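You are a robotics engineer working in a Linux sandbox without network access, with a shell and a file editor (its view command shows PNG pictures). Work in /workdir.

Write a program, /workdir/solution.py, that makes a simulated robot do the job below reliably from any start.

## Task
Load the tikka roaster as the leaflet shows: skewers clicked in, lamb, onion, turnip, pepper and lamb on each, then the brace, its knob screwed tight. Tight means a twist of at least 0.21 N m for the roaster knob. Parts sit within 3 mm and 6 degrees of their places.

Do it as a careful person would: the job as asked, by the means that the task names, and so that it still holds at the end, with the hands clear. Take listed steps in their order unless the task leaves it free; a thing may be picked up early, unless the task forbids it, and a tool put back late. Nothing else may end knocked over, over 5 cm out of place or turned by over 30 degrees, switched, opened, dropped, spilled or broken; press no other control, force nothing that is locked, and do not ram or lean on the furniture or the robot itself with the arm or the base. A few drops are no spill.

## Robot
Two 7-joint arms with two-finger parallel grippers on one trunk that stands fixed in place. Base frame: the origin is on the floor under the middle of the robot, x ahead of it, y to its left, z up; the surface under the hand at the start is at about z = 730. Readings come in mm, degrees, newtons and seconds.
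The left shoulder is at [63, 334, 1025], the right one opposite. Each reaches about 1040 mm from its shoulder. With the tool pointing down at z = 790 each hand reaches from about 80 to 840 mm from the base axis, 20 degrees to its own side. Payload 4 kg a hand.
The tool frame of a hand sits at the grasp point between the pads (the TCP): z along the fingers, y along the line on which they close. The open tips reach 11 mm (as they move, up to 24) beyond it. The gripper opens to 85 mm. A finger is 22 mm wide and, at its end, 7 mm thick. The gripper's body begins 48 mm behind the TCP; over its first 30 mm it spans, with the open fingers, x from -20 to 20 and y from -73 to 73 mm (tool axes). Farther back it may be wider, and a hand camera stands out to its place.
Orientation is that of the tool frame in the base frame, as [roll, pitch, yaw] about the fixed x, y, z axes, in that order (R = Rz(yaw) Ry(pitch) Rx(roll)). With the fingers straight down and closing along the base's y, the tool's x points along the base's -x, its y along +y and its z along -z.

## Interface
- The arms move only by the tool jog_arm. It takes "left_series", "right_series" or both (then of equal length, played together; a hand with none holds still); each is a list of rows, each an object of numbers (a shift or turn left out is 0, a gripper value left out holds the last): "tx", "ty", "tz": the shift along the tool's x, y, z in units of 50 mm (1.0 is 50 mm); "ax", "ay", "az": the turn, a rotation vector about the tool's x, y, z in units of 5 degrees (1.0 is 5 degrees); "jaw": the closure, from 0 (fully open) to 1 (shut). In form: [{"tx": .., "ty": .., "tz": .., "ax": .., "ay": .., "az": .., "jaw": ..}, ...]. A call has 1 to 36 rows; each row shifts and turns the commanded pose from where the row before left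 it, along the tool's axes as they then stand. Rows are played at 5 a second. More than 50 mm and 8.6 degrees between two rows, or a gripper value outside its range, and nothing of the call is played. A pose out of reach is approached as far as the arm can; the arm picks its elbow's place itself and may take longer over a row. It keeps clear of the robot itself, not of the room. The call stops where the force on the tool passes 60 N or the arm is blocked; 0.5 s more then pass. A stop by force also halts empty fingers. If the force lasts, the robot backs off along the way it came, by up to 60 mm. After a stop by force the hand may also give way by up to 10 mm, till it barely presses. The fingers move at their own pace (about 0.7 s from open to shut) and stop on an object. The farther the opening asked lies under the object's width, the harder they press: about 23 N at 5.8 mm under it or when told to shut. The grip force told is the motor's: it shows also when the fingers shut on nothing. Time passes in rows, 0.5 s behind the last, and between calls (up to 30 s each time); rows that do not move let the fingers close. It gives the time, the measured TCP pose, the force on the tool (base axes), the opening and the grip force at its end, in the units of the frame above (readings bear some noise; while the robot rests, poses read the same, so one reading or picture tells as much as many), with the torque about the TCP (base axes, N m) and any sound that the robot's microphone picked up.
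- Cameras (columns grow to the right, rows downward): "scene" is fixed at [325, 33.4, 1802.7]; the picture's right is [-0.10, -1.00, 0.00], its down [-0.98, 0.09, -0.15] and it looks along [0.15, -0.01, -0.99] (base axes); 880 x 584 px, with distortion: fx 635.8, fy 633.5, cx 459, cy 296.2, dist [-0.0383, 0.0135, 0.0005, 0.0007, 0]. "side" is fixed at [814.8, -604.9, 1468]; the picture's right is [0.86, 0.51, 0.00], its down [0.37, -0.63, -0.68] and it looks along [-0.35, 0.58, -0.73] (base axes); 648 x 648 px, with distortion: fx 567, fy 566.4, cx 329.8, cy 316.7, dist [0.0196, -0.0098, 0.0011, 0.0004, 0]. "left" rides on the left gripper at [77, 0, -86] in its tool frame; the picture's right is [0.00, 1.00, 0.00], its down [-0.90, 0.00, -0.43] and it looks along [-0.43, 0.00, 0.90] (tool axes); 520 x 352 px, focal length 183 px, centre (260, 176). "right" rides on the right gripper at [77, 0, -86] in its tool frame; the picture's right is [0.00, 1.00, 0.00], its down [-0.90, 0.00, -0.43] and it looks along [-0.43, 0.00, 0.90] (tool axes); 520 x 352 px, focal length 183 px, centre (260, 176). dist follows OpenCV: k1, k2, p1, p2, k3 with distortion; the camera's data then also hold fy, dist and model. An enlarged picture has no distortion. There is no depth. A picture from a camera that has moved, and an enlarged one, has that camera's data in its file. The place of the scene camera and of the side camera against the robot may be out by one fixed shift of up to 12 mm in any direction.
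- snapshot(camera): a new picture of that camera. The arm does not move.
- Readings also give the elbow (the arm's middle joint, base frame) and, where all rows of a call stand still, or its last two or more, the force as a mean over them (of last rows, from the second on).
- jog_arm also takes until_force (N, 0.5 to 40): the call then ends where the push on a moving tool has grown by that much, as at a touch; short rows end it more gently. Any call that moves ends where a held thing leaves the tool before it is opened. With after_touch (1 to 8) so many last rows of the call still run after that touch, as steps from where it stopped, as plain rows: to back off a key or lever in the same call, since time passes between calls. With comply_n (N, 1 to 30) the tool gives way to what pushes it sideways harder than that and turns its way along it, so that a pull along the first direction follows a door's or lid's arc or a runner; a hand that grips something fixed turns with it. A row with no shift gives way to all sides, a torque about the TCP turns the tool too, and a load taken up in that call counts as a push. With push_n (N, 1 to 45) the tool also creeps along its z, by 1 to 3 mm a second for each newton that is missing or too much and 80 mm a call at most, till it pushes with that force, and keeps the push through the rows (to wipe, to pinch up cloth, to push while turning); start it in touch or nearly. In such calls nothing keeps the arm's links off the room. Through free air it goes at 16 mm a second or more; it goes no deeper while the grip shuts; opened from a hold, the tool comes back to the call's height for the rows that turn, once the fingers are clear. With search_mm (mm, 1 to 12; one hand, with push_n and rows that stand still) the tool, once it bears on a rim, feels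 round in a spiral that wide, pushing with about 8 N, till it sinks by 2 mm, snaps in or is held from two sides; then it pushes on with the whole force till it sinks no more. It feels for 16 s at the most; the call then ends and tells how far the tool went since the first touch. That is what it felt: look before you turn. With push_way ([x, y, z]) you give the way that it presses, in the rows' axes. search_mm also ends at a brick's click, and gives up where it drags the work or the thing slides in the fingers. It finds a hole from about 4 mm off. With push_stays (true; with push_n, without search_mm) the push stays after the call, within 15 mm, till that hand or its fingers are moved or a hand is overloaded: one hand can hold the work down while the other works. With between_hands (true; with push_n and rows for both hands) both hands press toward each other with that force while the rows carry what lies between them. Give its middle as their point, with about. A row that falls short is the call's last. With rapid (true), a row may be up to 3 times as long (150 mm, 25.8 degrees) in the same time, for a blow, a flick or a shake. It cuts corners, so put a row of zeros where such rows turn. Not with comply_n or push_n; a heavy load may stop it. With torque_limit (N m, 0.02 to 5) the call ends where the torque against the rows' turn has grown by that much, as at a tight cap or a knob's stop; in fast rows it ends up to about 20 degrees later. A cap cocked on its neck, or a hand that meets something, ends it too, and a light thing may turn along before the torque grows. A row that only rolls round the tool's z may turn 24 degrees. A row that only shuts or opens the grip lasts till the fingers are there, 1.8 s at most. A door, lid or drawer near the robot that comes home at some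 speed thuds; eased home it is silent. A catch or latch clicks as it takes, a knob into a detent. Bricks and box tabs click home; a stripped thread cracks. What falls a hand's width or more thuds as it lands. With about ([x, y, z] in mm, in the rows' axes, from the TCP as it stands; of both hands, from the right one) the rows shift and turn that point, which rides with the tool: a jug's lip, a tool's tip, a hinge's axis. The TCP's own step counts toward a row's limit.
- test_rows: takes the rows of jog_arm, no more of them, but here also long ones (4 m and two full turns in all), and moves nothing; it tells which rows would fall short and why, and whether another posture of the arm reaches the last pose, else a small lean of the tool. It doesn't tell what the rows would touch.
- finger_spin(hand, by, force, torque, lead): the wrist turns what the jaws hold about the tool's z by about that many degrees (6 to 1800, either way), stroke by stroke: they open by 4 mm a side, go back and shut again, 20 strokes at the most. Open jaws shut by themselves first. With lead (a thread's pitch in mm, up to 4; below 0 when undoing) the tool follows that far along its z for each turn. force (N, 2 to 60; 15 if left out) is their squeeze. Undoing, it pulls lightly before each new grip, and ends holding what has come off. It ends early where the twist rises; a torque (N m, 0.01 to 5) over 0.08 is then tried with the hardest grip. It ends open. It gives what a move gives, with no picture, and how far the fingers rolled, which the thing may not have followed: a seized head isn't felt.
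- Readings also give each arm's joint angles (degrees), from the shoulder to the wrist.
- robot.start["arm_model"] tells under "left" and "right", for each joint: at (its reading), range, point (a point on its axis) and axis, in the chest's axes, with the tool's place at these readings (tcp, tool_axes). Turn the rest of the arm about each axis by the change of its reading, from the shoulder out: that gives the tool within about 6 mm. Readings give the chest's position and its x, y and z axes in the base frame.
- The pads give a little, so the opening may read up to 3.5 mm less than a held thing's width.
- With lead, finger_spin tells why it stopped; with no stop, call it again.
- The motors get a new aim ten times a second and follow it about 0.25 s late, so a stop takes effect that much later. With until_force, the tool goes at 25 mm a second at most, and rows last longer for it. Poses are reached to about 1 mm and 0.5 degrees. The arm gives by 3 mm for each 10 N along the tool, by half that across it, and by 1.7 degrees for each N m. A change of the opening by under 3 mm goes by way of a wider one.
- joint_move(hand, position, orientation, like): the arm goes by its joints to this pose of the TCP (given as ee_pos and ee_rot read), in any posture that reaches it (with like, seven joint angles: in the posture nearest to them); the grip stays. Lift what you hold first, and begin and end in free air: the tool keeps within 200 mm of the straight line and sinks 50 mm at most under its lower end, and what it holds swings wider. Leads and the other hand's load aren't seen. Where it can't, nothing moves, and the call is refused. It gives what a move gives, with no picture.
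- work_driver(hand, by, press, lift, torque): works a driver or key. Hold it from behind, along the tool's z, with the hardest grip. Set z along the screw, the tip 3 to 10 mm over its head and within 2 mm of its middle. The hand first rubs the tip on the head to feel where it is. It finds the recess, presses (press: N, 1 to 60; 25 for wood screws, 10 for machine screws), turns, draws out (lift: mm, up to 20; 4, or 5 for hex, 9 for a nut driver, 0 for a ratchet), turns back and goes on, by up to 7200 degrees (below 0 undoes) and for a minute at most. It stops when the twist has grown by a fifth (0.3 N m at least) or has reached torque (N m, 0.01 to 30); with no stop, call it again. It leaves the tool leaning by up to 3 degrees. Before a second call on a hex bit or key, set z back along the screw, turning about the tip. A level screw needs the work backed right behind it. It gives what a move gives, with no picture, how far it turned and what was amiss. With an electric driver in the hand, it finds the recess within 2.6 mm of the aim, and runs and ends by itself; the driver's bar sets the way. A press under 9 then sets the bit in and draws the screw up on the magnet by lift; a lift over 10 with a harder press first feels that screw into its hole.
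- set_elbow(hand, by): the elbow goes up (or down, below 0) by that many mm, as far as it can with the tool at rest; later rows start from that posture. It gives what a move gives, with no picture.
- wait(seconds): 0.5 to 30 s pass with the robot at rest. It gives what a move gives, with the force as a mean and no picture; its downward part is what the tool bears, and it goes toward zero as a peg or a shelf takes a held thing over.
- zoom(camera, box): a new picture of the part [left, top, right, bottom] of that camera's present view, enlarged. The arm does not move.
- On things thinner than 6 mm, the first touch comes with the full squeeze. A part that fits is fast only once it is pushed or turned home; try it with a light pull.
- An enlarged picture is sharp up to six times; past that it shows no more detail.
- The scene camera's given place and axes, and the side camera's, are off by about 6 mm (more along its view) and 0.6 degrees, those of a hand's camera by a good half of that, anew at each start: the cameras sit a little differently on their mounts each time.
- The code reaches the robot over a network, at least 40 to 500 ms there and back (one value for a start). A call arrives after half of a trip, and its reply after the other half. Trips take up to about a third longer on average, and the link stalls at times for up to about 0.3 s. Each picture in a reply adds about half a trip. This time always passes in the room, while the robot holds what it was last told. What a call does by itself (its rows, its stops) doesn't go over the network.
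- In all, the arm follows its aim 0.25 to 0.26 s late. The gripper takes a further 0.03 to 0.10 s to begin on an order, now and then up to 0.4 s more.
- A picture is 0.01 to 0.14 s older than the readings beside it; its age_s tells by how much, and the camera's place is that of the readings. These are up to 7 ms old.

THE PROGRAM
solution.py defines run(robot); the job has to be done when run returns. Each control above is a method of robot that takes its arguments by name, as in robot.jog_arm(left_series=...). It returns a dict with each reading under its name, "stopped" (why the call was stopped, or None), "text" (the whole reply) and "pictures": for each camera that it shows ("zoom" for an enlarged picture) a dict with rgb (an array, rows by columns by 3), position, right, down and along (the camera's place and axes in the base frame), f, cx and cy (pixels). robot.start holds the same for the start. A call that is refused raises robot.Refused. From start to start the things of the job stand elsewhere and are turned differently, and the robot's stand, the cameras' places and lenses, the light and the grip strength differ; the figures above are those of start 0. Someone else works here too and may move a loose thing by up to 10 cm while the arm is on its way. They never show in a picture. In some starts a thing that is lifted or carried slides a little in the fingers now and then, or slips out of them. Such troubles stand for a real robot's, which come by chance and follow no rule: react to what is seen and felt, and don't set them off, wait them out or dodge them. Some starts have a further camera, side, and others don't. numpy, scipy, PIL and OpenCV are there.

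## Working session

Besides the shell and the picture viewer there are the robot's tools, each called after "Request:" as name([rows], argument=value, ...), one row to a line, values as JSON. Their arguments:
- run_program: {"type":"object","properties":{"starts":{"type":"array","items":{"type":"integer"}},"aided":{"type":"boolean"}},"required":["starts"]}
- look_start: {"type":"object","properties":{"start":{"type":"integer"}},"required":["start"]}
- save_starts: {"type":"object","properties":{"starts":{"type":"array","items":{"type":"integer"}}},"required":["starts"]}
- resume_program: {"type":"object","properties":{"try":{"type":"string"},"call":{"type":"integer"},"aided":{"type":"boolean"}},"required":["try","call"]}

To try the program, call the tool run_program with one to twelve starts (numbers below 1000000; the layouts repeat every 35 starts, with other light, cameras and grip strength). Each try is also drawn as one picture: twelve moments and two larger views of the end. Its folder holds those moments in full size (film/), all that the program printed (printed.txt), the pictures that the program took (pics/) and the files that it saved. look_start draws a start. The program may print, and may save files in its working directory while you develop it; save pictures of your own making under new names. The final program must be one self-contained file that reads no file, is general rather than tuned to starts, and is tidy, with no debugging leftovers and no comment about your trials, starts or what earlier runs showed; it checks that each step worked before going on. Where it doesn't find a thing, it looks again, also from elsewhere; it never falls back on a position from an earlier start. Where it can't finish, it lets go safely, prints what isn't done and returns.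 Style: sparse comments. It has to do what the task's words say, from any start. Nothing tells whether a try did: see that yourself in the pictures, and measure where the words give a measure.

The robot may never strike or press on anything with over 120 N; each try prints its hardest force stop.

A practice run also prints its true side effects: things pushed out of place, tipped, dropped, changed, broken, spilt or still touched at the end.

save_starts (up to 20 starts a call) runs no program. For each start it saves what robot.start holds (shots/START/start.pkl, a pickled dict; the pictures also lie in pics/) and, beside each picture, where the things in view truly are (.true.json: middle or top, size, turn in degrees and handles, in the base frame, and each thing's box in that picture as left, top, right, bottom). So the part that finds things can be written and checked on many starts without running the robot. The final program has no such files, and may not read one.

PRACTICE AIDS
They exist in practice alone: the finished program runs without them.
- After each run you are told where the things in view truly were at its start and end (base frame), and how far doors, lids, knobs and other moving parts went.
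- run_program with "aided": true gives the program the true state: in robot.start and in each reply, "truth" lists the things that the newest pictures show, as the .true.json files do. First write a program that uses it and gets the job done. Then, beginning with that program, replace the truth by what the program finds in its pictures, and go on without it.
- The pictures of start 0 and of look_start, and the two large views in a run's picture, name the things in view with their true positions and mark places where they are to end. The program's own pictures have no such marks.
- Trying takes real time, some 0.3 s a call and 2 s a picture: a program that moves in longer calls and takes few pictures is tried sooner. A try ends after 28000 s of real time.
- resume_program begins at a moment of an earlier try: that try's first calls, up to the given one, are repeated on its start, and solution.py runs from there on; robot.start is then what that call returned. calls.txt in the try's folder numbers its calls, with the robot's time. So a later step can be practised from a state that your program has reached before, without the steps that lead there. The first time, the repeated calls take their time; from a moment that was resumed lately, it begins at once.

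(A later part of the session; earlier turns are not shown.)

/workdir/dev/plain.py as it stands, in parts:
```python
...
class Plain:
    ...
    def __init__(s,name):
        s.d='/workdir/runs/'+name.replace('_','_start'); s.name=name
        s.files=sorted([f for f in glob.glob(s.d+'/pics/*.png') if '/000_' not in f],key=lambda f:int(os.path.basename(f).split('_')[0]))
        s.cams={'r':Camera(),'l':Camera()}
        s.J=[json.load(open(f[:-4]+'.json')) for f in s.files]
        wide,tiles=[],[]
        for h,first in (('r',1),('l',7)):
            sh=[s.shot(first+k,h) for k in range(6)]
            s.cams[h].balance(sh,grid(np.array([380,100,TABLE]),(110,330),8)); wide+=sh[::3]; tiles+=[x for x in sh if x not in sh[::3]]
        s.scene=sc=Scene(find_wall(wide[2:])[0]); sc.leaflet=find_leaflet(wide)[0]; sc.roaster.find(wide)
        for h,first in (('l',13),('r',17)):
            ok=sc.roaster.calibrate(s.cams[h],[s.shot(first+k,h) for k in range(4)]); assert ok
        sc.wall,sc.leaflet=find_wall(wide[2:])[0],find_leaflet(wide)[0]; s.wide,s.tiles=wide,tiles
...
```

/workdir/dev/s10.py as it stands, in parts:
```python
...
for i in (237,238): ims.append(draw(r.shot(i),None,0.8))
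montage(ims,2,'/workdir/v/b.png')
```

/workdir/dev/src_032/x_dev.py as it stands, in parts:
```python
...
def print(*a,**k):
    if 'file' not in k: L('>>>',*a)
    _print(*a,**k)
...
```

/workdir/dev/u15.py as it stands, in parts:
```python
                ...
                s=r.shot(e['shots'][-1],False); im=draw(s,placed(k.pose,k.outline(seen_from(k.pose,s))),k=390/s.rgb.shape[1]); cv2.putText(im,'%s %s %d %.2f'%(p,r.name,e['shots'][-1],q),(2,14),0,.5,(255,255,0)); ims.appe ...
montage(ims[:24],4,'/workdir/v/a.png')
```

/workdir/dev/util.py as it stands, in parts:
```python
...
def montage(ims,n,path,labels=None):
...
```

Request:
run_program(starts=[1012,1013,1014,1015,1016,1017,1018,1019,1020,1021,1022,1023], aided=false)

```text
start 1012: the program ran to its end; ended at 1530 s after 691 calls; force stops 0; side effects: none; picture: runs/032_start1012/film.png
truly, at the start (base frame, mm): roaster base middle [414.0, 81.0, 815.0], turned 175.0 degrees; pierced lamb piece middle [713.0, 417.0, 743.0], turned -93.0 degrees; pierced lamb piece middle [636.0, 134.0, 743.0], turned 142.0 degrees; pierced lamb piece middle [382.0, 336.0, 743.0], turned -174.0 degrees; pierced onion piece middle [488.0, -243.0, 747.0], turned -107.0 degrees; pierced onion piece middle [725.0, 10.0, 738.0], turned -173.0 degrees; pierced onion piece middle [418.0, -64.0, 738.0], turned 163.0 degrees; pierced turnip piece middle [500.0, -304.0, 740.0], turned 55.0 degrees; pierced turnip piece middle [554.0, 97.0, 740.0], turned -157.0 degrees; pierced turnip piece middle [614.0, 68.0, 740.0], turned 129.0 degrees; pierced pepper piece middle [377.0, -147.0, 737.0], turned -117.0 degrees; pierced pepper piece middle [497.0, -155.0, 746.0], turned -88.0 degrees; pierced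 pepper piece middle [729.0, -66.0, 737.0], turned 3.0 degrees; pierced lamb piece middle [580.0, 248.0, 752.0], turned -100.0 degrees; pierced lamb piece middle [506.0, 287.0, 752.0], turned 79.0 degrees; pierced lamb piece middle [325.0, 387.0, 743.0], turned -82.0 degrees
truly, at the end (base frame, mm): roaster base middle [324.0, 80.0, 815.0], turned 175.0 degrees; pierced lamb piece middle [328.0, 135.0, 777.0], turned 41.0 degrees; pierced lamb piece middle [370.0, 48.0, 855.0], turned 148.0 degrees; pierced lamb piece middle [274.0, 55.0, 777.0], turned 149.0 degrees; pierced onion piece middle [371.0, 48.0, 798.0], turned -65.0 degrees; pierced onion piece middle [328.0, 135.0, 798.0], turned 130.0 degrees; pierced onion piece middle [274.0, 55.0, 798.0], turned 104.0 degrees; pierced turnip piece middle [371.0, 48.0, 816.0], turned 131.0 degrees; pierced turnip piece middle [274.0, 57.0, 816.0], turned -94.0 degrees; pierced turnip piece middle [329.0, 137.0, 816.0], turned 157.0 degrees; pierced pepper piece middle [275.0, 56.0, 834.0], turned -36.0 degrees; pierced pepper piece middle [370.0, 48.0, 834.0], turned -7.0 degrees; pierced pepper piece middle [329.0, 137.0, 834.0], turned 68.0 degrees; pierced lamb piece middle [329.0, 136.0, 855.0], turned -105.0 degrees; pierced lamb piece middle [371.0, 48.0, 777.0], turned 22.0 degrees; pierced lamb piece middle [274.0, 56.0, 855.0], turned 148.0 degrees
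The roaster is loaded and its knob is tight.

start 1013: the program ran to its end; ended at 1537 s after 684 calls; force stops 0; side effects: none; picture: runs/032_start1013/film.png
truly, at the start (base frame, mm): roaster base middle [570.0, 80.0, 815.0], turned -90.0 degrees; pierced lamb piece middle [668.0, 427.0, 743.0], turned -99.0 degrees; pierced lamb piece middle [364.0, 48.0, 743.0], turned 14.0 degrees; pierced lamb piece middle [519.0, 459.0, 743.0], turned -103.0 degrees; pierced onion piece middle [300.0, -84.0, 738.0], turned -77.0 degrees; pierced onion piece middle [397.0, -62.0, 738.0], turned 9.0 degrees; pierced onion piece middle [592.0, -54.0, 747.0], turned 146.0 degrees; pierced turnip piece middle [531.0, -190.0, 749.0], turned 22.0 degrees; pierced turnip piece middle [412.0, 105.0, 740.0], turned 23.0 degrees; pierced turnip piece middle [550.0, -292.0, 740.0], turned 133.0 degrees; pierced pepper piece middle [397.0, -234.0, 737.0], turned 87.0 degrees; pierced pepper piece middle [846.0, -254.0, 737.0], turned 168.0 degrees; pierced pepper piece middle [497.0, -87.0, 746.0], turned -11.0 degrees; pierced lamb piece middle [427.0, 414.0, 743.0], turned -73.0 degrees; pierced lamb piece middle [414.0, 172.0, 743.0], turned 164.0 degrees; pierced lamb piece middle [390.0, 331.0, 743.0], turned -132.0 degrees
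truly, at the end (base frame, mm): roaster base middle [570.0, 80.0, 815.0], turned -90.0 degrees; pierced lamb piece middle [599.0, 31.0, 777.0], turned -134.0 degrees; pierced lamb piece middle [514.0, 79.0, 855.0], turned 16.0 degrees; pierced lamb piece middle [598.0, 128.0, 777.0], turned 137.0 degrees; pierced onion piece middle [598.0, 129.0, 798.0], turned -75.0 degrees; pierced onion piece middle [515.0, 80.0, 798.0], turned -14.0 degrees; pierced onion piece middle [597.0, 31.0, 798.0], turned 151.0 degrees; pierced turnip piece middle [514.0, 79.0, 816.0], turned -17.0 degrees; pierced turnip piece middle [597.0, 31.0, 816.0], turned -3.0 degrees; pierced turnip piece middle [599.0, 129.0, 816.0], turned 167.0 degrees; pierced pepper piece middle [598.0, 128.0, 834.0], turned -18.0 degrees; pierced pepper piece middle [598.0, 32.0, 834.0], turned -165.0 degrees; pierced pepper piece middle [514.0, 79.0, 834.0], turned -17.0 degrees; pierced lamb piece middle [514.0, 80.0, 777.0], turned -163.0 degrees; pierced lamb piece middle [598.0, 32.0, 855.0], turned 150.0 degrees; pierced lamb piece middle [597.0, 129.0, 855.0], turned 136.0 degrees
The roaster is loaded and its knob is tight.

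start 1014: the program ran to its end; ended at 1321 s after 748 calls; force stops 0; side effects: none; picture: runs/032_start1014/film.png
truly, at the start (base frame, mm): roaster base middle [570.0, 130.0, 815.0], turned -90.0 degrees; pierced lamb piece middle [557.0, 501.0, 743.0], turned 55.0 degrees; pierced lamb piece middle [657.0, 258.0, 746.0], turned -118.0 degrees; pierced lamb piece middle [606.0, 366.0, 752.0], turned -24.0 degrees; pierced onion piece middle [552.0, -241.0, 738.0], turned 35.0 degrees; pierced onion piece middle [544.0, -5.0, 747.0], turned 6.0 degrees; pierced onion piece middle [377.0, -136.0, 738.0], turned 154.0 degrees; pierced turnip piece middle [818.0, -220.0, 740.0], turned 151.0 degrees; pierced turnip piece middle [719.0, 166.0, 740.0], turned -167.0 degrees; pierced turnip piece middle [742.0, 72.0, 740.0], turned -177.0 degrees; pierced pepper piece middle [431.0, -251.0, 737.0], turned -155.0 degrees; pierced pepper piece middle [394.0, 40.0, 737.0], turned -118.0 degrees; pierced pepper piece middle [402.0, 164.0, 737.0], turned 51.0 degrees; pierced lamb piece middle [430.0, 284.0, 743.0], turned 160.0 degrees; pierced lamb piece middle [655.0, 504.0, 743.0], turned 37.0 degrees; pierced lamb piece middle [428.0, 400.0, 743.0], turned 77.0 degrees
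truly, at the end (base frame, mm): roaster base middle [570.0, 130.0, 815.0], turned -90.0 degrees; pierced lamb piece middle [514.0, 131.0, 855.0], turned 29.0 degrees; pierced lamb piece middle [599.0, 81.0, 777.0], turned 120.0 degrees; pierced lamb piece middle [598.0, 82.0, 855.0], turned -28.0 degrees; pierced onion piece middle [514.0, 131.0, 798.0], turned -16.0 degrees; pierced onion piece middle [598.0, 80.0, 798.0], turned 1.0 degrees; pierced onion piece middle [599.0, 179.0, 798.0], turned 75.0 degrees; pierced turnip piece middle [599.0, 82.0, 816.0], turned -166.0 degrees; pierced turnip piece middle [599.0, 179.0, 816.0], turned 165.0 degrees; pierced turnip piece middle [514.0, 129.0, 816.0], turned -149.0 degrees; pierced pepper piece middle [598.0, 81.0, 834.0], turned -47.0 degrees; pierced pepper piece middle [514.0, 130.0, 834.0], turned -78.0 degrees; pierced pepper piece middle [599.0, 179.0, 834.0], turned 47.0 degrees; pierced lamb piece middle [597.0, 179.0, 855.0], turned 137.0 degrees; pierced lamb piece middle [598.0, 179.0, 777.0], turned -109.0 degrees; pierced lamb piece middle [514.0, 129.0, 777.0], turned -61.0 degrees
The lamb didn't go in; looking again.
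The lamb didn't go in; looking again.
The brace didn't go in; looking again.
The brace didn't go in; looking again.
The knob didn't go in; looking again.
The roaster is loaded and its knob is tight.

start 1015: the program ran to its end; ended at 1518 s after 733 calls; force stops 0; side effects: none; picture: runs/032_start1015/film.png
truly, at the start (base frame, mm): roaster base middle [570.0, 80.0, 815.0], turned -90.0 degrees; pierced lamb piece middle [551.0, 186.0, 746.0], turned -168.0 degrees; pierced lamb piece middle [481.0, 407.0, 752.0], turned -137.0 degrees; pierced lamb piece middle [555.0, 320.0, 752.0], turned -94.0 degrees; pierced onion piece middle [425.0, -210.0, 738.0], turned -45.0 degrees; pierced onion piece middle [311.0, -163.0, 738.0], turned -173.0 degrees; pierced onion piece middle [387.0, 199.0, 738.0], turned 138.0 degrees; pierced turnip piece middle [637.0, -295.0, 740.0], turned 175.0 degrees; pierced turnip piece middle [370.0, -48.0, 740.0], turned -120.0 degrees; pierced turnip piece middle [595.0, -52.0, 749.0], turned 170.0 degrees; pierced pepper piece middle [375.0, 70.0, 737.0], turned -163.0 degrees; pierced pepper piece middle [762.0, -281.0, 737.0], turned -62.0 degrees; pierced pepper piece middle [394.0, -135.0, 737.0], turned -63.0 degrees; pierced lamb piece middle [425.0, 317.0, 743.0], turned 166.0 degrees; pierced lamb piece middle [715.0, 120.0, 743.0], turned 99.0 degrees; pierced lamb piece middle [898.0, 296.0, 743.0], turned -24.0 degrees
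truly, at the end (base frame, mm): roaster base middle [570.0, 80.0, 815.0], turned -90.0 degrees; pierced lamb piece middle [598.0, 31.0, 777.0], turned 115.0 degrees; pierced lamb piece middle [598.0, 129.0, 777.0], turned 15.0 degrees; pierced lamb piece middle [513.0, 80.0, 855.0], turned -118.0 degrees; pierced onion piece middle [598.0, 128.0, 798.0], turned -15.0 degrees; pierced onion piece middle [513.0, 80.0, 798.0], turned -79.0 degrees; pierced onion piece middle [598.0, 32.0, 798.0], turned -179.0 degrees; pierced turnip piece middle [513.0, 80.0, 816.0], turned 159.0 degrees; pierced turnip piece middle [598.0, 129.0, 816.0], turned 179.0 degrees; pierced turnip piece middle [598.0, 32.0, 816.0], turned 177.0 degrees; pierced pepper piece middle [512.0, 79.0, 834.0], turned 162.0 degrees; pierced pepper piece middle [599.0, 128.0, 834.0], turned -19.0 degrees; pierced pepper piece middle [598.0, 30.0, 834.0], turned -89.0 degrees; pierced lamb piece middle [597.0, 129.0, 855.0], turned 123.0 degrees; pierced lamb piece middle [597.0, 31.0, 855.0], turned 77.0 degrees; pierced lamb piece middle [513.0, 80.0, 777.0], turned 11.0 degrees
The skewer didn't go in; looking again.
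Trying again: a finger met something beside the turnip.
Trying again: the knob isn't where it was seen.
The roaster is loaded and its knob is tight.

start 1016: the program ran to its end; ended at 1350 s after 679 calls; force stops 0; side effects: none; picture: runs/032_start1016/film.png
truly, at the start (base frame, mm): roaster base middle [561.0, 71.0, 815.0], turned -93.0 degrees; pierced lamb piece middle [400.0, 283.0, 743.0], turned 8.0 degrees; pierced lamb piece middle [408.0, 375.0, 743.0], turned -141.0 degrees; pierced lamb piece middle [658.0, 429.0, 747.0], turned 108.0 degrees; pierced onion piece middle [523.0, -250.0, 747.0], turned -101.0 degrees; pierced onion piece middle [852.0, -257.0, 738.0], turned 148.0 degrees; pierced onion piece middle [500.0, -151.0, 747.0], turned 150.0 degrees; pierced turnip piece middle [619.0, -292.0, 740.0], turned 93.0 degrees; pierced turnip piece middle [707.0, 188.0, 740.0], turned -72.0 degrees; pierced turnip piece middle [365.0, 89.0, 740.0], turned -115.0 degrees; pierced pepper piece middle [412.0, -27.0, 737.0], turned 35.0 degrees; pierced pepper piece middle [412.0, -220.0, 737.0], turned -104.0 degrees; pierced pepper piece middle [497.0, -87.0, 746.0], turned -11.0 degrees; pierced lamb piece middle [375.0, 155.0, 743.0], turned -143.0 degrees; pierced lamb piece middle [602.0, 276.0, 752.0], turned -122.0 degrees; pierced lamb piece middle [541.0, 316.0, 752.0], turned 27.0 degrees
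truly, at the end (base frame, mm): roaster base middle [561.0, 71.0, 815.0], turned -93.0 degrees; pierced lamb piece middle [592.0, 117.0, 777.0], turned -45.0 degrees; pierced lamb piece middle [505.0, 75.0, 777.0], turned 116.0 degrees; pierced lamb piece middle [585.0, 21.0, 777.0], turned 23.0 degrees; pierced onion piece middle [505.0, 75.0, 798.0], turned -109.0 degrees; pierced onion piece middle [586.0, 22.0, 798.0], turned -168.0 degrees; pierced onion piece middle [592.0, 119.0, 798.0], turned 161.0 degrees; pierced turnip piece middle [591.0, 119.0, 816.0], turned 161.0 degrees; pierced turnip piece middle [586.0, 20.0, 816.0], turned -93.0 degrees; pierced turnip piece middle [505.0, 75.0, 816.0], turned 161.0 degrees; pierced pepper piece middle [504.0, 75.0, 834.0], turned -23.0 degrees; pierced pepper piece middle [586.0, 22.0, 834.0], turned -171.0 degrees; pierced pepper piece middle [591.0, 117.0, 834.0], turned -20.0 degrees; pierced lamb piece middle [591.0, 117.0, 855.0], turned 178.0 degrees; pierced lamb piece middle [504.0, 74.0, 855.0], turned -168.0 degrees; pierced lamb piece middle [586.0, 20.0, 855.0], turned -37.0 degrees
The roaster is loaded and its knob is tight.

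start 1017: the program ran to its end; ended at 1601 s after 696 calls; force stops 0; side effects: none; picture: runs/032_start1017/film.png
truly, at the start (base frame, mm): roaster base middle [570.0, 130.0, 815.0], turned -90.0 degrees; pierced lamb piece middle [508.0, 361.0, 752.0], turned 12.0 degrees; pierced lamb piece middle [340.0, 317.0, 743.0], turned -135.0 degrees; pierced lamb piece middle [709.0, 483.0, 743.0], turned 148.0 degrees; pierced onion piece middle [716.0, 99.0, 738.0], turned 45.0 degrees; pierced onion piece middle [620.0, -244.0, 738.0], turned 40.0 degrees; pierced onion piece middle [515.0, -75.0, 747.0], turned 74.0 degrees; pierced turnip piece middle [675.0, -116.0, 747.0], turned 49.0 degrees; pierced turnip piece middle [721.0, 8.0, 740.0], turned -154.0 degrees; pierced turnip piece middle [538.0, -246.0, 740.0], turned 85.0 degrees; pierced pepper piece middle [351.0, 19.0, 737.0], turned 174.0 degrees; pierced pepper piece middle [404.0, 148.0, 737.0], turned -158.0 degrees; pierced pepper piece middle [386.0, -245.0, 737.0], turned 52.0 degrees; pierced lamb piece middle [529.0, 280.0, 752.0], turned 72.0 degrees; pierced lamb piece middle [423.0, 388.0, 743.0], turned 66.0 degrees; pierced lamb piece middle [602.0, 340.0, 752.0], turned -115.0 degrees
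truly, at the end (base frame, mm): roaster base middle [570.0, 130.0, 815.0], turned -90.0 degrees; pierced lamb piece middle [514.0, 131.0, 777.0], turned -59.0 degrees; pierced lamb piece middle [598.0, 179.0, 855.0], turned 141.0 degrees; pierced lamb piece middle [597.0, 81.0, 777.0], turned 136.0 degrees; pierced onion piece middle [599.0, 178.0, 798.0], turned 64.0 degrees; pierced onion piece middle [598.0, 83.0, 798.0], turned 135.0 degrees; pierced onion piece middle [514.0, 131.0, 798.0], turned 121.0 degrees; pierced turnip piece middle [598.0, 81.0, 816.0], turned 135.0 degrees; pierced turnip piece middle [514.0, 131.0, 816.0], turned -150.0 degrees; pierced turnip piece middle [598.0, 180.0, 816.0], turned 134.0 degrees; pierced pepper piece middle [598.0, 178.0, 834.0], turned -149.0 degrees; pierced pepper piece middle [598.0, 82.0, 834.0], turned -141.0 degrees; pierced pepper piece middle [513.0, 130.0, 834.0], turned -163.0 degrees; pierced lamb piece middle [598.0, 83.0, 855.0], turned 30.0 degrees; pierced lamb piece middle [598.0, 179.0, 777.0], turned -18.0 degrees; pierced lamb piece middle [514.0, 130.0, 855.0], turned -149.0 degrees
The roaster is loaded and its knob is tight.

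start 1018: the program ran to its end; ended at 1234 s after 665 calls; force stops 0; side effects: none; picture: runs/032_start1018/film.png
truly, at the start (base frame, mm): roaster base middle [557.0, 74.0, 815.0], turned -93.0 degrees; pierced lamb piece middle [580.0, 357.0, 752.0], turned -140.0 degrees; pierced lamb piece middle [675.0, 434.0, 743.0], turned 80.0 degrees; pierced lamb piece middle [340.0, 348.0, 743.0], turned 127.0 degrees; pierced onion piece middle [654.0, -103.0, 747.0], turned -26.0 degrees; pierced onion piece middle [643.0, -172.0, 747.0], turned 153.0 degrees; pierced onion piece middle [536.0, -267.0, 744.0], turned 177.0 degrees; pierced turnip piece middle [364.0, -202.0, 740.0], turned -57.0 degrees; pierced turnip piece middle [343.0, -87.0, 740.0], turned 81.0 degrees; pierced turnip piece middle [700.0, 129.0, 740.0], turned -78.0 degrees; pierced pepper piece middle [349.0, 80.0, 737.0], turned 176.0 degrees; pierced pepper piece middle [505.0, -154.0, 746.0], turned -88.0 degrees; pierced pepper piece middle [413.0, -14.0, 737.0], turned -10.0 degrees; pierced lamb piece middle [407.0, 244.0, 743.0], turned 64.0 degrees; pierced lamb piece middle [646.0, 310.0, 743.0], turned -169.0 degrees; pierced lamb piece middle [402.0, 182.0, 743.0], turned 170.0 degrees
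truly, at the end (base frame, mm): roaster base middle [557.0, 74.0, 815.0], turned -93.0 degrees; pierced lamb piece middle [500.0, 76.0, 855.0], turned 132.0 degrees; pierced lamb piece middle [582.0, 24.0, 777.0], turned 43.0 degrees; pierced lamb piece middle [589.0, 121.0, 855.0], turned 28.0 degrees; pierced onion piece middle [587.0, 122.0, 798.0], turned 21.0 degrees; pierced onion piece middle [583.0, 25.0, 798.0], turned -137.0 degrees; pierced onion piece middle [501.0, 77.0, 798.0], turned -79.0 degrees; pierced turnip piece middle [587.0, 121.0, 816.0], turned -91.0 degrees; pierced turnip piece middle [501.0, 78.0, 816.0], turned 121.0 degrees; pierced turnip piece middle [583.0, 25.0, 816.0], turned -92.0 degrees; pierced pepper piece middle [502.0, 77.0, 834.0], turned -60.0 degrees; pierced pepper piece middle [583.0, 24.0, 834.0], turned -78.0 degrees; pierced pepper piece middle [587.0, 121.0, 834.0], turned 11.0 degrees; pierced lamb piece middle [582.0, 24.0, 855.0], turned 55.0 degrees; pierced lamb piece middle [500.0, 77.0, 777.0], turned 162.0 degrees; pierced lamb piece middle [589.0, 121.0, 777.0], turned 137.0 degrees
The roaster is loaded and its knob is tight.

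start 1019: the program ran to its end; ended at 1324 s after 665 calls; force stops 0; side effects: none; picture: runs/032_start1019/film.png
truly, at the start (base frame, mm): roaster base middle [566.0, 84.0, 815.0], turned -86.0 degrees; pierced lamb piece middle [354.0, 295.0, 743.0], turned -149.0 degrees; pierced lamb piece middle [725.0, 176.0, 743.0], turned 109.0 degrees; pierced lamb piece middle [851.0, 302.0, 743.0], turned -11.0 degrees; pierced onion piece middle [815.0, -291.0, 738.0], turned -68.0 degrees; pierced onion piece middle [710.0, -41.0, 738.0], turned -116.0 degrees; pierced onion piece middle [402.0, -164.0, 738.0], turned -142.0 degrees; pierced turnip piece middle [486.0, -307.0, 745.0], turned 158.0 degrees; pierced turnip piece middle [706.0, 49.0, 740.0], turned 31.0 degrees; pierced turnip piece middle [395.0, 80.0, 740.0], turned 136.0 degrees; pierced pepper piece middle [369.0, -234.0, 737.0], turned 121.0 degrees; pierced pepper piece middle [504.0, -187.0, 746.0], turned -89.0 degrees; pierced pepper piece middle [505.0, -119.0, 746.0], turned -12.0 degrees; pierced lamb piece middle [327.0, 212.0, 743.0], turned 109.0 degrees; pierced lamb piece middle [487.0, 432.0, 743.0], turned 173.0 degrees; pierced lamb piece middle [728.0, 399.0, 743.0], turned 6.0 degrees
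truly, at the end (base frame, mm): roaster base middle [566.0, 84.0, 815.0], turned -86.0 degrees; pierced lamb piece middle [590.0, 134.0, 855.0], turned 141.0 degrees; pierced lamb piece middle [598.0, 38.0, 855.0], turned 94.0 degrees; pierced lamb piece middle [591.0, 134.0, 777.0], turned -70.0 degrees; pierced onion piece middle [598.0, 37.0, 798.0], turned -26.0 degrees; pierced onion piece middle [590.0, 134.0, 798.0], turned -98.0 degrees; pierced onion piece middle [512.0, 79.0, 798.0], turned 169.0 degrees; pierced turnip piece middle [592.0, 134.0, 816.0], turned 170.0 degrees; pierced turnip piece middle [511.0, 80.0, 816.0], turned 66.0 degrees; pierced turnip piece middle [598.0, 38.0, 816.0], turned 97.0 degrees; pierced pepper piece middle [598.0, 38.0, 834.0], turned 95.0 degrees; pierced pepper piece middle [590.0, 134.0, 834.0], turned -99.0 degrees; pierced pepper piece middle [510.0, 79.0, 834.0], turned -11.0 degrees; pierced lamb piece middle [510.0, 79.0, 855.0], turned 56.0 degrees; pierced lamb piece middle [598.0, 37.0, 777.0], turned 139.0 degrees; pierced lamb piece middle [512.0, 79.0, 777.0], turned -70.0 degrees
The roaster is loaded and its knob is tight.

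start 1020: the program ran to its end; ended at 1227 s after 681 calls; force stops 0; side effects: none; picture: runs/032_start1020/film.png
truly, at the start (base frame, mm): roaster base middle [570.0, 80.0, 815.0], turned -90.0 degrees; pierced lamb piece middle [458.0, 419.0, 747.0], turned -24.0 degrees; pierced lamb piece middle [368.0, 301.0, 743.0], turned 89.0 degrees; pierced lamb piece middle [349.0, 95.0, 743.0], turned -120.0 degrees; pierced onion piece middle [538.0, -235.0, 747.0], turned -78.0 degrees; pierced onion piece middle [582.0, -102.0, 747.0], turned -66.0 degrees; pierced onion piece middle [661.0, -235.0, 747.0], turned -160.0 degrees; pierced turnip piece middle [707.0, -45.0, 740.0], turned 92.0 degrees; pierced turnip piece middle [698.0, 90.0, 740.0], turned -87.0 degrees; pierced turnip piece middle [691.0, -143.0, 745.0], turned -81.0 degrees; pierced pepper piece middle [404.0, -108.0, 737.0], turned -91.0 degrees; pierced pepper piece middle [759.0, -283.0, 737.0], turned 140.0 degrees; pierced pepper piece middle [497.0, -87.0, 746.0], turned -11.0 degrees; pierced lamb piece middle [580.0, 236.0, 752.0], turned -156.0 degrees; pierced lamb piece middle [379.0, -20.0, 743.0], turned -27.0 degrees; pierced lamb piece middle [432.0, 295.0, 743.0], turned 8.0 degrees
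truly, at the end (base frame, mm): roaster base middle [570.0, 80.0, 815.0], turned -90.0 degrees; pierced lamb piece middle [514.0, 80.0, 777.0], turned -163.0 degrees; pierced lamb piece middle [598.0, 128.0, 777.0], turned 37.0 degrees; pierced lamb piece middle [515.0, 81.0, 855.0], turned -133.0 degrees; pierced onion piece middle [598.0, 129.0, 798.0], turned 31.0 degrees; pierced onion piece middle [514.0, 81.0, 798.0], turned -59.0 degrees; pierced onion piece middle [597.0, 32.0, 798.0], turned -119.0 degrees; pierced turnip piece middle [598.0, 129.0, 816.0], turned 76.0 degrees; pierced turnip piece middle [514.0, 81.0, 816.0], turned -93.0 degrees; pierced turnip piece middle [599.0, 32.0, 816.0], turned -74.0 degrees; pierced pepper piece middle [513.0, 80.0, 834.0], turned -119.0 degrees; pierced pepper piece middle [597.0, 128.0, 834.0], turned -134.0 degrees; pierced pepper piece middle [598.0, 32.0, 834.0], turned -20.0 degrees; pierced lamb piece middle [598.0, 32.0, 855.0], turned -163.0 degrees; pierced lamb piece middle [598.0, 129.0, 855.0], turned -20.0 degrees; pierced lamb piece middle [598.0, 32.0, 777.0], turned -44.0 degrees
The roaster is loaded and its knob is tight.

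start 1021: the program ran to its end; ended at 1347 s after 680 calls; force stops 0; side effects: none; picture: runs/032_start1021/film.png
truly, at the start (base frame, mm): roaster base middle [563.0, 77.0, 815.0], turned -88.0 degrees; pierced lamb piece middle [404.0, 297.0, 743.0], turned -122.0 degrees; pierced lamb piece middle [648.0, 330.0, 743.0], turned 120.0 degrees; pierced lamb piece middle [503.0, 257.0, 752.0], turned -53.0 degrees; pierced onion piece middle [410.0, 5.0, 738.0], turned -14.0 degrees; pierced onion piece middle [334.0, -50.0, 738.0], turned 24.0 degrees; pierced onion piece middle [807.0, -266.0, 738.0], turned 46.0 degrees; pierced turnip piece middle [581.0, -235.0, 749.0], turned -162.0 degrees; pierced turnip piece middle [566.0, -151.0, 749.0], turned 117.0 degrees; pierced turnip piece middle [639.0, 268.0, 745.0], turned -59.0 degrees; pierced pepper piece middle [502.0, -213.0, 746.0], turned 174.0 degrees; pierced pepper piece middle [368.0, -185.0, 737.0], turned -59.0 degrees; pierced pepper piece middle [405.0, 180.0, 737.0], turned 46.0 degrees; pierced lamb piece middle [496.0, 426.0, 752.0], turned -176.0 degrees; pierced lamb piece middle [566.0, 270.0, 752.0], turned -166.0 degrees; pierced lamb piece middle [658.0, 419.0, 743.0], turned -131.0 degrees
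truly, at the end (base frame, mm): roaster base middle [563.0, 77.0, 815.0], turned -88.0 degrees; pierced lamb piece middle [593.0, 30.0, 855.0], turned -99.0 degrees; pierced lamb piece middle [588.0, 127.0, 777.0], turned 18.0 degrees; pierced lamb piece middle [508.0, 75.0, 855.0], turned -147.0 degrees; pierced onion piece middle [507.0, 74.0, 798.0], turned -28.0 degrees; pierced onion piece middle [588.0, 127.0, 798.0], turned -14.0 degrees; pierced onion piece middle [593.0, 29.0, 798.0], turned 75.0 degrees; pierced turnip piece middle [588.0, 126.0, 816.0], turned -136.0 degrees; pierced turnip piece middle [507.0, 74.0, 816.0], turned 137.0 degrees; pierced turnip piece middle [593.0, 29.0, 816.0], turned -153.0 degrees; pierced pepper piece middle [588.0, 126.0, 834.0], turned -148.0 degrees; pierced pepper piece middle [507.0, 75.0, 834.0], turned -102.0 degrees; pierced pepper piece middle [592.0, 30.0, 834.0], turned 16.0 degrees; pierced lamb piece middle [506.0, 74.0, 777.0], turned 108.0 degrees; pierced lamb piece middle [589.0, 126.0, 855.0], turned -163.0 degrees; pierced lamb piece middle [593.0, 31.0, 777.0], turned -131.0 degrees
Trying again: the lamb isn't where it was seen.
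The roaster is loaded and its knob is tight.

start 1022: the program ran to its end; ended at 1443 s after 725 calls; force stops 0; side effects: none; picture: runs/032_start1022/film.png
truly, at the start (base frame, mm): roaster base middle [570.0, 80.0, 815.0], turned -90.0 degrees; pierced lamb piece middle [738.0, 124.0, 743.0], turned -163.0 degrees; pierced lamb piece middle [572.0, 218.0, 752.0], turned -1.0 degrees; pierced lamb piece middle [654.0, 439.0, 743.0], turned -156.0 degrees; pierced onion piece middle [428.0, -246.0, 738.0], turned -84.0 degrees; pierced onion piece middle [537.0, -295.0, 738.0], turned 12.0 degrees; pierced onion piece middle [573.0, -213.0, 747.0], turned -28.0 degrees; pierced turnip piece middle [341.0, 72.0, 740.0], turned 7.0 degrees; pierced turnip piece middle [683.0, -293.0, 740.0], turned -85.0 degrees; pierced turnip piece middle [557.0, -91.0, 749.0], turned 166.0 degrees; pierced pepper piece middle [431.0, -56.0, 737.0], turned 111.0 degrees; pierced pepper piece middle [769.0, -285.0, 737.0], turned 15.0 degrees; pierced pepper piece middle [708.0, 64.0, 737.0], turned 13.0 degrees; pierced lamb piece middle [385.0, 259.0, 743.0], turned -53.0 degrees; pierced lamb piece middle [595.0, 281.0, 752.0], turned 76.0 degrees; pierced lamb piece middle [309.0, 272.0, 743.0], turned -164.0 degrees
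truly, at the end (base frame, mm): roaster base middle [570.0, 80.0, 815.0], turned -90.0 degrees; pierced lamb piece middle [599.0, 129.0, 777.0], turned -149.0 degrees; pierced lamb piece middle [598.0, 30.0, 855.0], turned -13.0 degrees; pierced lamb piece middle [513.0, 81.0, 777.0], turned 105.0 degrees; pierced onion piece middle [599.0, 128.0, 798.0], turned -75.0 degrees; pierced onion piece middle [514.0, 80.0, 798.0], turned 15.0 degrees; pierced onion piece middle [598.0, 33.0, 798.0], turned 46.0 degrees; pierced turnip piece middle [598.0, 31.0, 816.0], turned -15.0 degrees; pierced turnip piece middle [597.0, 129.0, 816.0], turned -48.0 degrees; pierced turnip piece middle [514.0, 80.0, 816.0], turned 150.0 degrees; pierced pepper piece middle [598.0, 32.0, 834.0], turned 134.0 degrees; pierced pepper piece middle [599.0, 129.0, 834.0], turned 49.0 degrees; pierced pepper piece middle [514.0, 80.0, 834.0], turned 15.0 degrees; pierced lamb piece middle [598.0, 33.0, 777.0], turned -134.0 degrees; pierced lamb piece middle [513.0, 81.0, 855.0], turned 46.0 degrees; pierced lamb piece middle [599.0, 128.0, 855.0], turned 134.0 degrees
Trying again: the skewer left the fingers.
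The roaster is loaded and its knob is tight.

start 1023: the program ran to its end; ended at 2661 s after 1346 calls; force stops 0; side effects: none; picture: runs/032_start1023/film.png
truly, at the start (base frame, mm): roaster base middle [570.0, 88.0, 815.0], turned -89.0 degrees; pierced lamb piece middle [653.0, 244.0, 743.0], turned 61.0 degrees; pierced lamb piece middle [494.0, 430.0, 752.0], turned -58.0 degrees; pierced lamb piece middle [496.0, 307.0, 752.0], turned 154.0 degrees; pierced onion piece middle [845.0, -267.0, 738.0], turned -19.0 degrees; pierced onion piece middle [626.0, -222.0, 747.0], turned -106.0 degrees; pierced onion piece middle [508.0, -106.0, 747.0], turned 174.0 degrees; pierced turnip piece middle [748.0, -273.0, 740.0], turned 85.0 degrees; pierced turnip piece middle [707.0, 44.0, 740.0], turned 20.0 degrees; pierced turnip piece middle [528.0, -263.0, 749.0], turned -86.0 degrees; pierced pepper piece middle [410.0, -67.0, 737.0], turned 99.0 degrees; pierced pepper piece middle [429.0, 9.0, 737.0], turned -50.0 degrees; pierced pepper piece middle [416.0, -145.0, 737.0], turned 170.0 degrees; pierced lamb piece middle [409.0, 175.0, 743.0], turned -117.0 degrees; pierced lamb piece middle [707.0, 433.0, 743.0], turned 165.0 degrees; pierced lamb piece middle [333.0, 185.0, 743.0], turned 160.0 degrees
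truly, at the end (base frame, mm): roaster base middle [570.0, 88.0, 815.0], turned -89.0 degrees; pierced lamb piece middle [599.0, 41.0, 855.0], turned 33.0 degrees; pierced lamb piece middle [598.0, 136.0, 777.0], turned -134.0 degrees; pierced lamb piece middle [599.0, 39.0, 777.0], turned 135.0 degrees; pierced onion piece middle [599.0, 39.0, 798.0], turned 26.0 degrees; pierced onion piece middle [513.0, 88.0, 798.0], turned -104.0 degrees; pierced onion piece middle [598.0, 138.0, 798.0], turned 167.0 degrees; pierced turnip piece middle [598.0, 41.0, 816.0], turned 135.0 degrees; pierced turnip piece middle [513.0, 87.0, 816.0], turned 52.0 degrees; pierced turnip piece middle [596.0, 137.0, 816.0], turned -46.0 degrees; pierced pepper piece middle [598.0, 138.0, 834.0], turned 72.0 degrees; pierced pepper piece middle [514.0, 87.0, 834.0], turned -120.0 degrees; pierced pepper piece middle [599.0, 41.0, 834.0], turned 162.0 degrees; pierced lamb piece middle [515.0, 88.0, 855.0], turned -115.0 degrees; pierced lamb piece middle [513.0, 88.0, 777.0], turned 105.0 degrees; pierced lamb piece middle [598.0, 138.0, 855.0], turned -120.0 degrees
Trying again: the skewer left the fingers.
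Trying again: the fingers missed the skewer.
Trying again: there is no safe grip on the skewer.
Trying again: the fingers missed the skewer.
Trying again: the skewer isn't where it was seen.
Trying again: the skewer isn't where it was seen.
The skewer didn't go in; looking again.
The skewer didn't go in; looking again.
The skewer didn't go in; looking again.
The skewer didn't go in; looking again.
Trying again: the skewer couldn't be fitted from this grip.
Trying again: the skewer couldn't be fitted from this grip.
The roaster is loaded and its knob is tight.
```

```bash
cd /workdir; ls runs/032_start1012 runs/032_start1012/film; python -c "
import cv2; print(cv2.imread('runs/032_start1012/film.png').shape)"; for s in $(seq 1012 1023); do echo "$s: $(grep -i 'spin' runs/032_start$s/calls.txt | cut -c1-260 | tail -2)"; done
```

```text
runs/032_start1012:
calls.txt
film
film.png
pics
printed.txt
solution.py

runs/032_start1012/film:
00_0s.png
01_44s.png
02_89s.png
03_174s.png
04_245s.png
05_341s.png
06_493s.png
07_688s.png
08_895s.png
09_1106s.png
10_1294s.png
11_1530s.png
(1000, 1280, 3)
1012: 683 1446.4 s finger_spin
684 1512.8 s finger_spin
1013: 678 1467.1 s finger_spin
679 1521.3 s finger_spin
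1014: 742 1242.8 s finger_spin
743 1310.1 s finger_spin
1015: 727 1449.2 s finger_spin
728 1503.9 s finger_spin
1016: 673 1282.1 s finger_spin
674 1336.1 s finger_spin
1017: 690 1531.7 s finger_spin
691 1585.7 s finger_spin
1018: 659 1167.0 s finger_spin
660 1220.8 s finger_spin
1019: 659 1255.9 s finger_spin
660 1310.4 s finger_spin
1020: 675 1159.5 s finger_spin
676 1213.4 s finger_spin
1021: 674 1268.0 s finger_spin
675 1335.2 s finger_spin
1022: 719 1373.6 s finger_spin
720 1428.4 s finger_spin
1023: 1320 2593.4 s finger_spin
1321 2647.3 s finger_spin
```

View /workdir/runs/032_start1023/film.png

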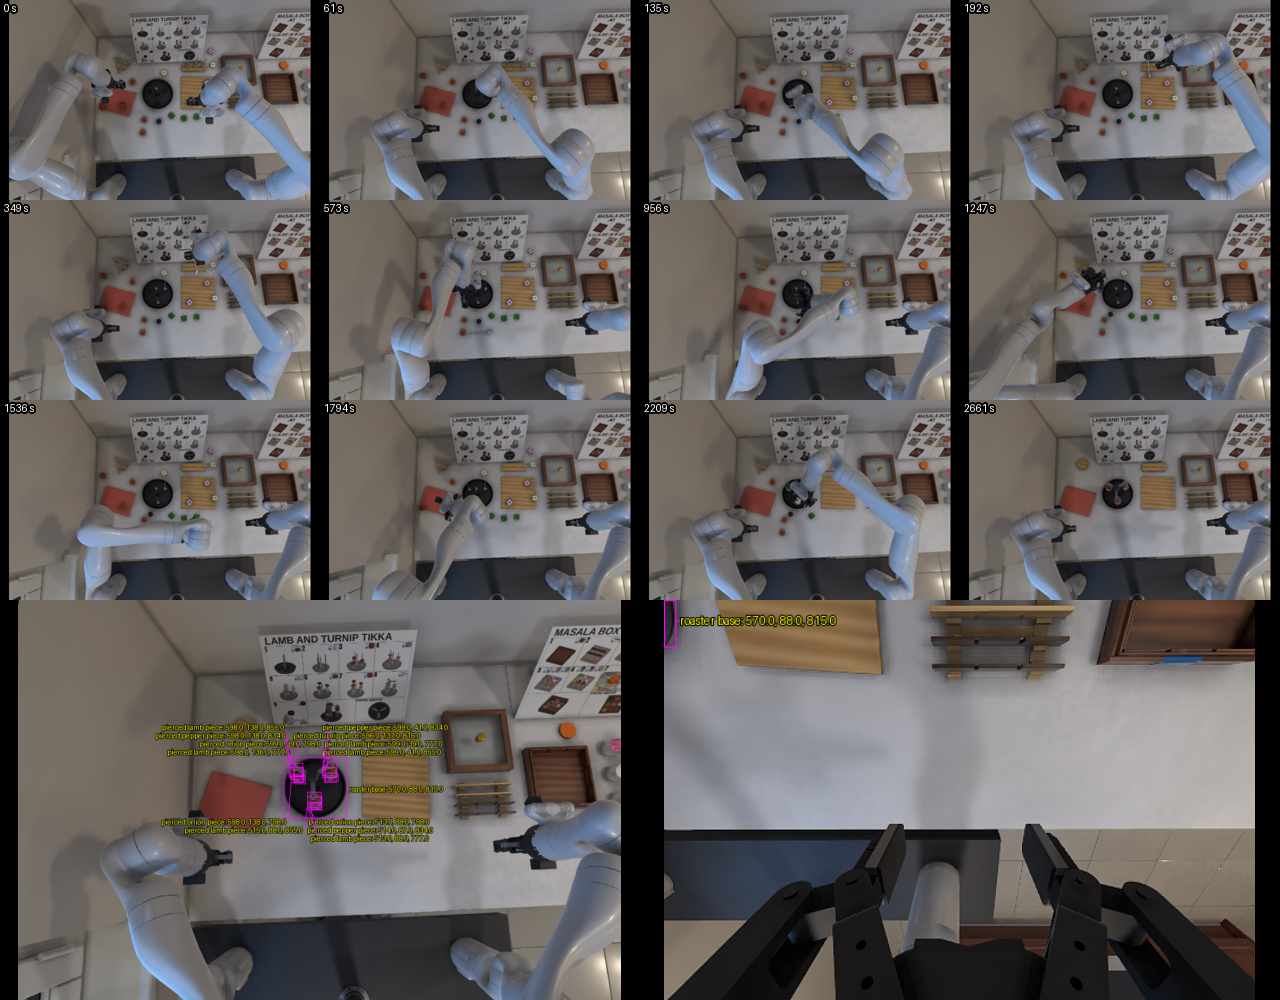

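```bash
cd /workdir/dev && cat > fin.py <<'EOF'
import cv2,glob,os,sys,numpy as np
from util import montage
ims=[]
for d in sorted(glob.glob('/workdir/runs/%s_start*'%sys.argv[1]),key=lambda d:int(d.split('start')[1])):
    f=sorted([f for f in glob.glob(d+'/pics/*.png') if '/000_' not in f],key=lambda f:int(os.path.basename(f).split('_')[0]))
    im=cv2.imread(f[-1])[...,::-1]; im=np.uint8(255*(im/255.)**0.7); im=cv2.resize(im,(390,264),interpolation=cv2.INTER_AREA); cv2.putText(im,d.split('start')[1],(2,14),0,.5,(255,255,0)); ims.append(im)
montage(ims,4,'/workdir/v/a.png')
ims=[]
for d in sorted(glob.glob('/workdir/runs/%s_start*'%sys.argv[1]),key=lambda d:int(d.split('start')[1])):
    im=cv2.imread(sorted(glob.glob(d+'/film/*.png'))[-1])[...,::-1]; h,w=im.shape[:2]; im=im[int(h*.22):int(h*.78),int(w*.22):int(w*.77)]
    im=np.uint8(255*(im/255.)**0.7); im=cv2.resize(im,(390,264),interpolation=cv2.INTER_AREA); cv2.putText(im,d.split('start')[1],(2,14),0,.5,(255,255,0)); ims.append(im)
montage(ims,4,'/workdir/v/b.png')
EOF
python fin.py 032
```

```text
(no output)
```

View /workdir/v/a.png

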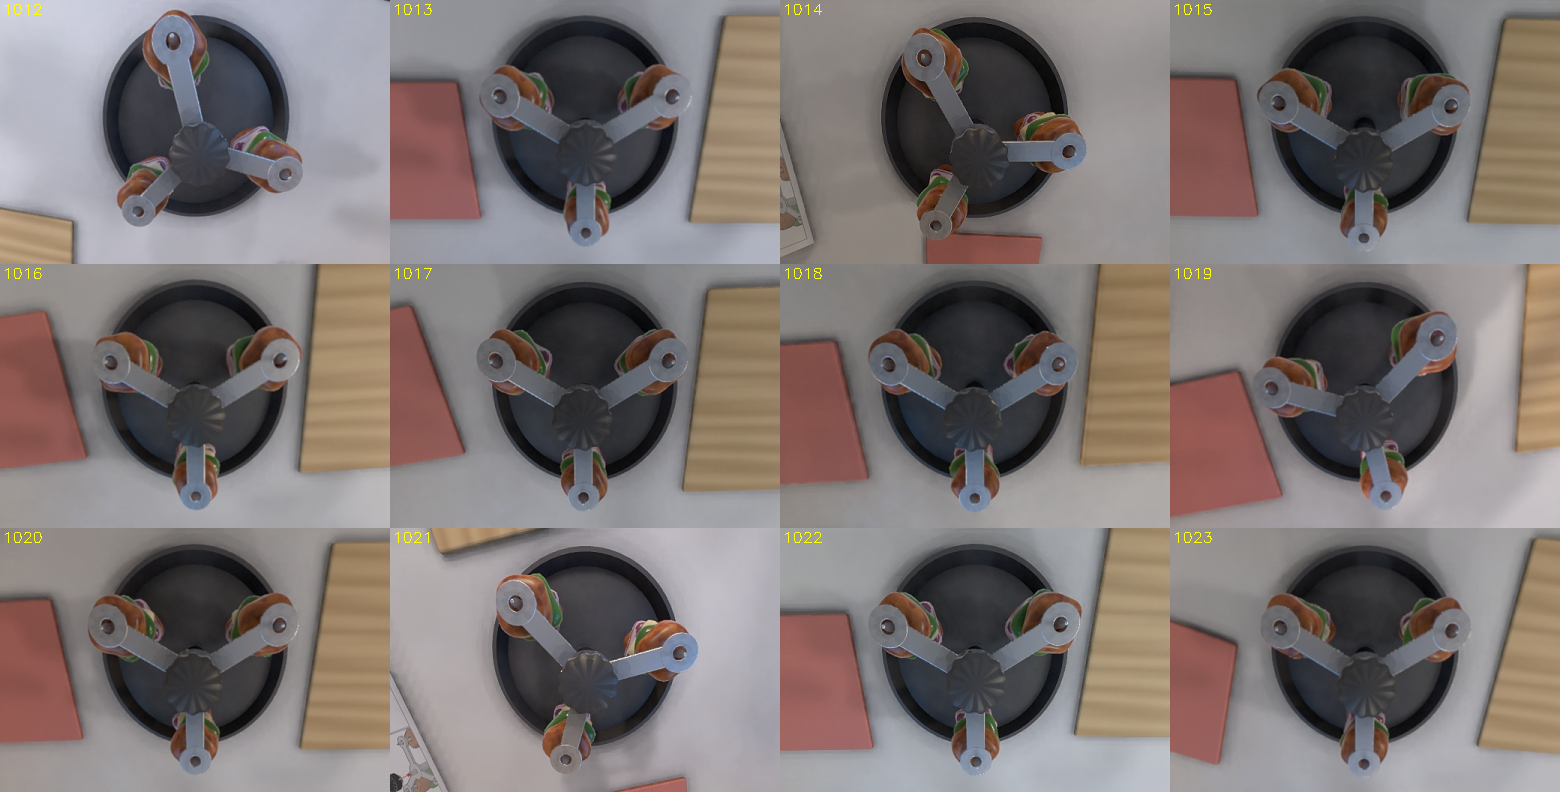

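View /workdir/v/b.png

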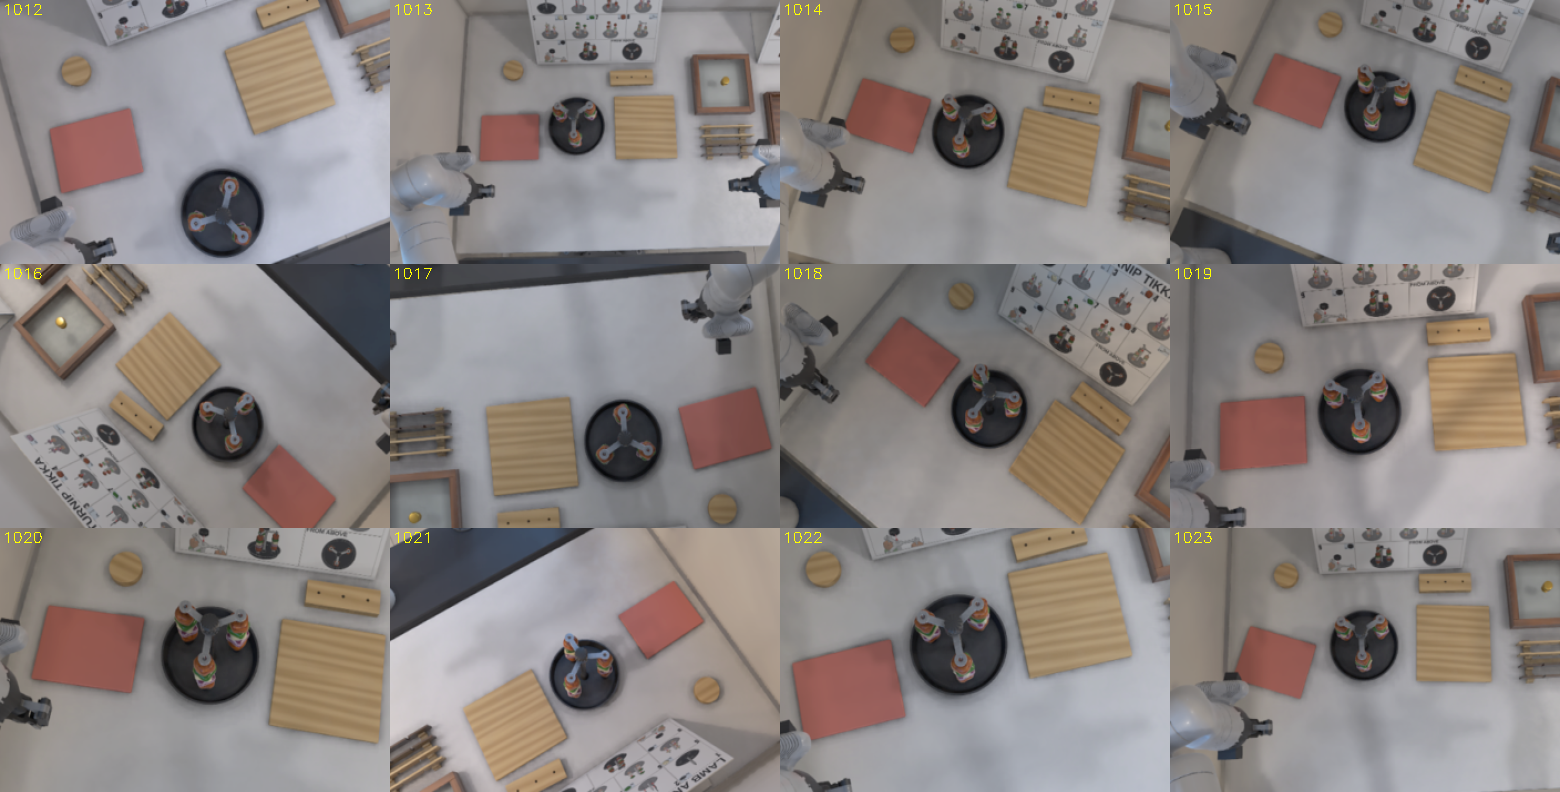

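```bash
cd /workdir && cat dev/plain.py; awk '{c[$4]++} END{for(k in c) print k,c[k]}' runs/032_start1023/calls.txt; head -3 runs/032_start1023/calls.txt; ls runs/032_start1023/pics | head -8; ls runs/032_start1023/pics | wc -l
```

```text
from off import *
class Plain:
    """a run without dev.pkl: shots rebuilt from the saved pictures; i is 1-based as in s38"""
    def __init__(s,name):
        s.d='/workdir/runs/'+name.replace('_','_start'); s.name=name
        s.files=sorted([f for f in glob.glob(s.d+'/pics/*.png') if '/000_' not in f],key=lambda f:int(os.path.basename(f).split('_')[0]))
        s.cams={'r':Camera(),'l':Camera()}
        s.J=[json.load(open(f[:-4]+'.json')) for f in s.files]
        wide,tiles=[],[]
        for h,first in (('r',1),('l',7)):
            sh=[s.shot(first+k,h) for k in range(6)]
            s.cams[h].balance(sh,grid(np.array([380,100,TABLE]),(110,330),8)); wide+=sh[::3]; tiles+=[x for x in sh if x not in sh[::3]]
        s.scene=sc=Scene(find_wall(wide[2:])[0]); sc.leaflet=find_leaflet(wide)[0]; sc.roaster.find(wide)
        for h,first in (('l',13),('r',17)):
            ok=sc.roaster.calibrate(s.cams[h],[s.shot(first+k,h) for k in range(4)]); assert ok
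        sc.wall,sc.leaflet=find_wall(wide[2:])[0],find_leaflet(wide)[0]; s.wide,s.tiles=wide,tiles
    def tool(s,i):
        j=s.J[i-1]; R=np.array([j['right'],j['down'],j['along']]).T; u,_,v=np.linalg.svd(R)
        return frame(j['position'],u@v)@inverse(MOUNT)
    def shot(s,i,h,opening=85):
        j=s.J[i-1]; return Shot(dict(rgb=cv2.imread(s.files[i-1])[...,::-1].copy(),f=j['f'],cx=j['cx'],cy=j['cy']),s.cams[h],s.tool(i),opening)
zoom 320
jog_arm 747
joint_move 175
finger_spin 3
snapshot 81
1 8.3 s joint_move
2 9.1 s jog_arm
3 9.1 s snapshot
000_left.json
000_left.png
000_right.json
000_right.png
000_scene.json
000_scene.png
000_side.json
000_side.png
810
```

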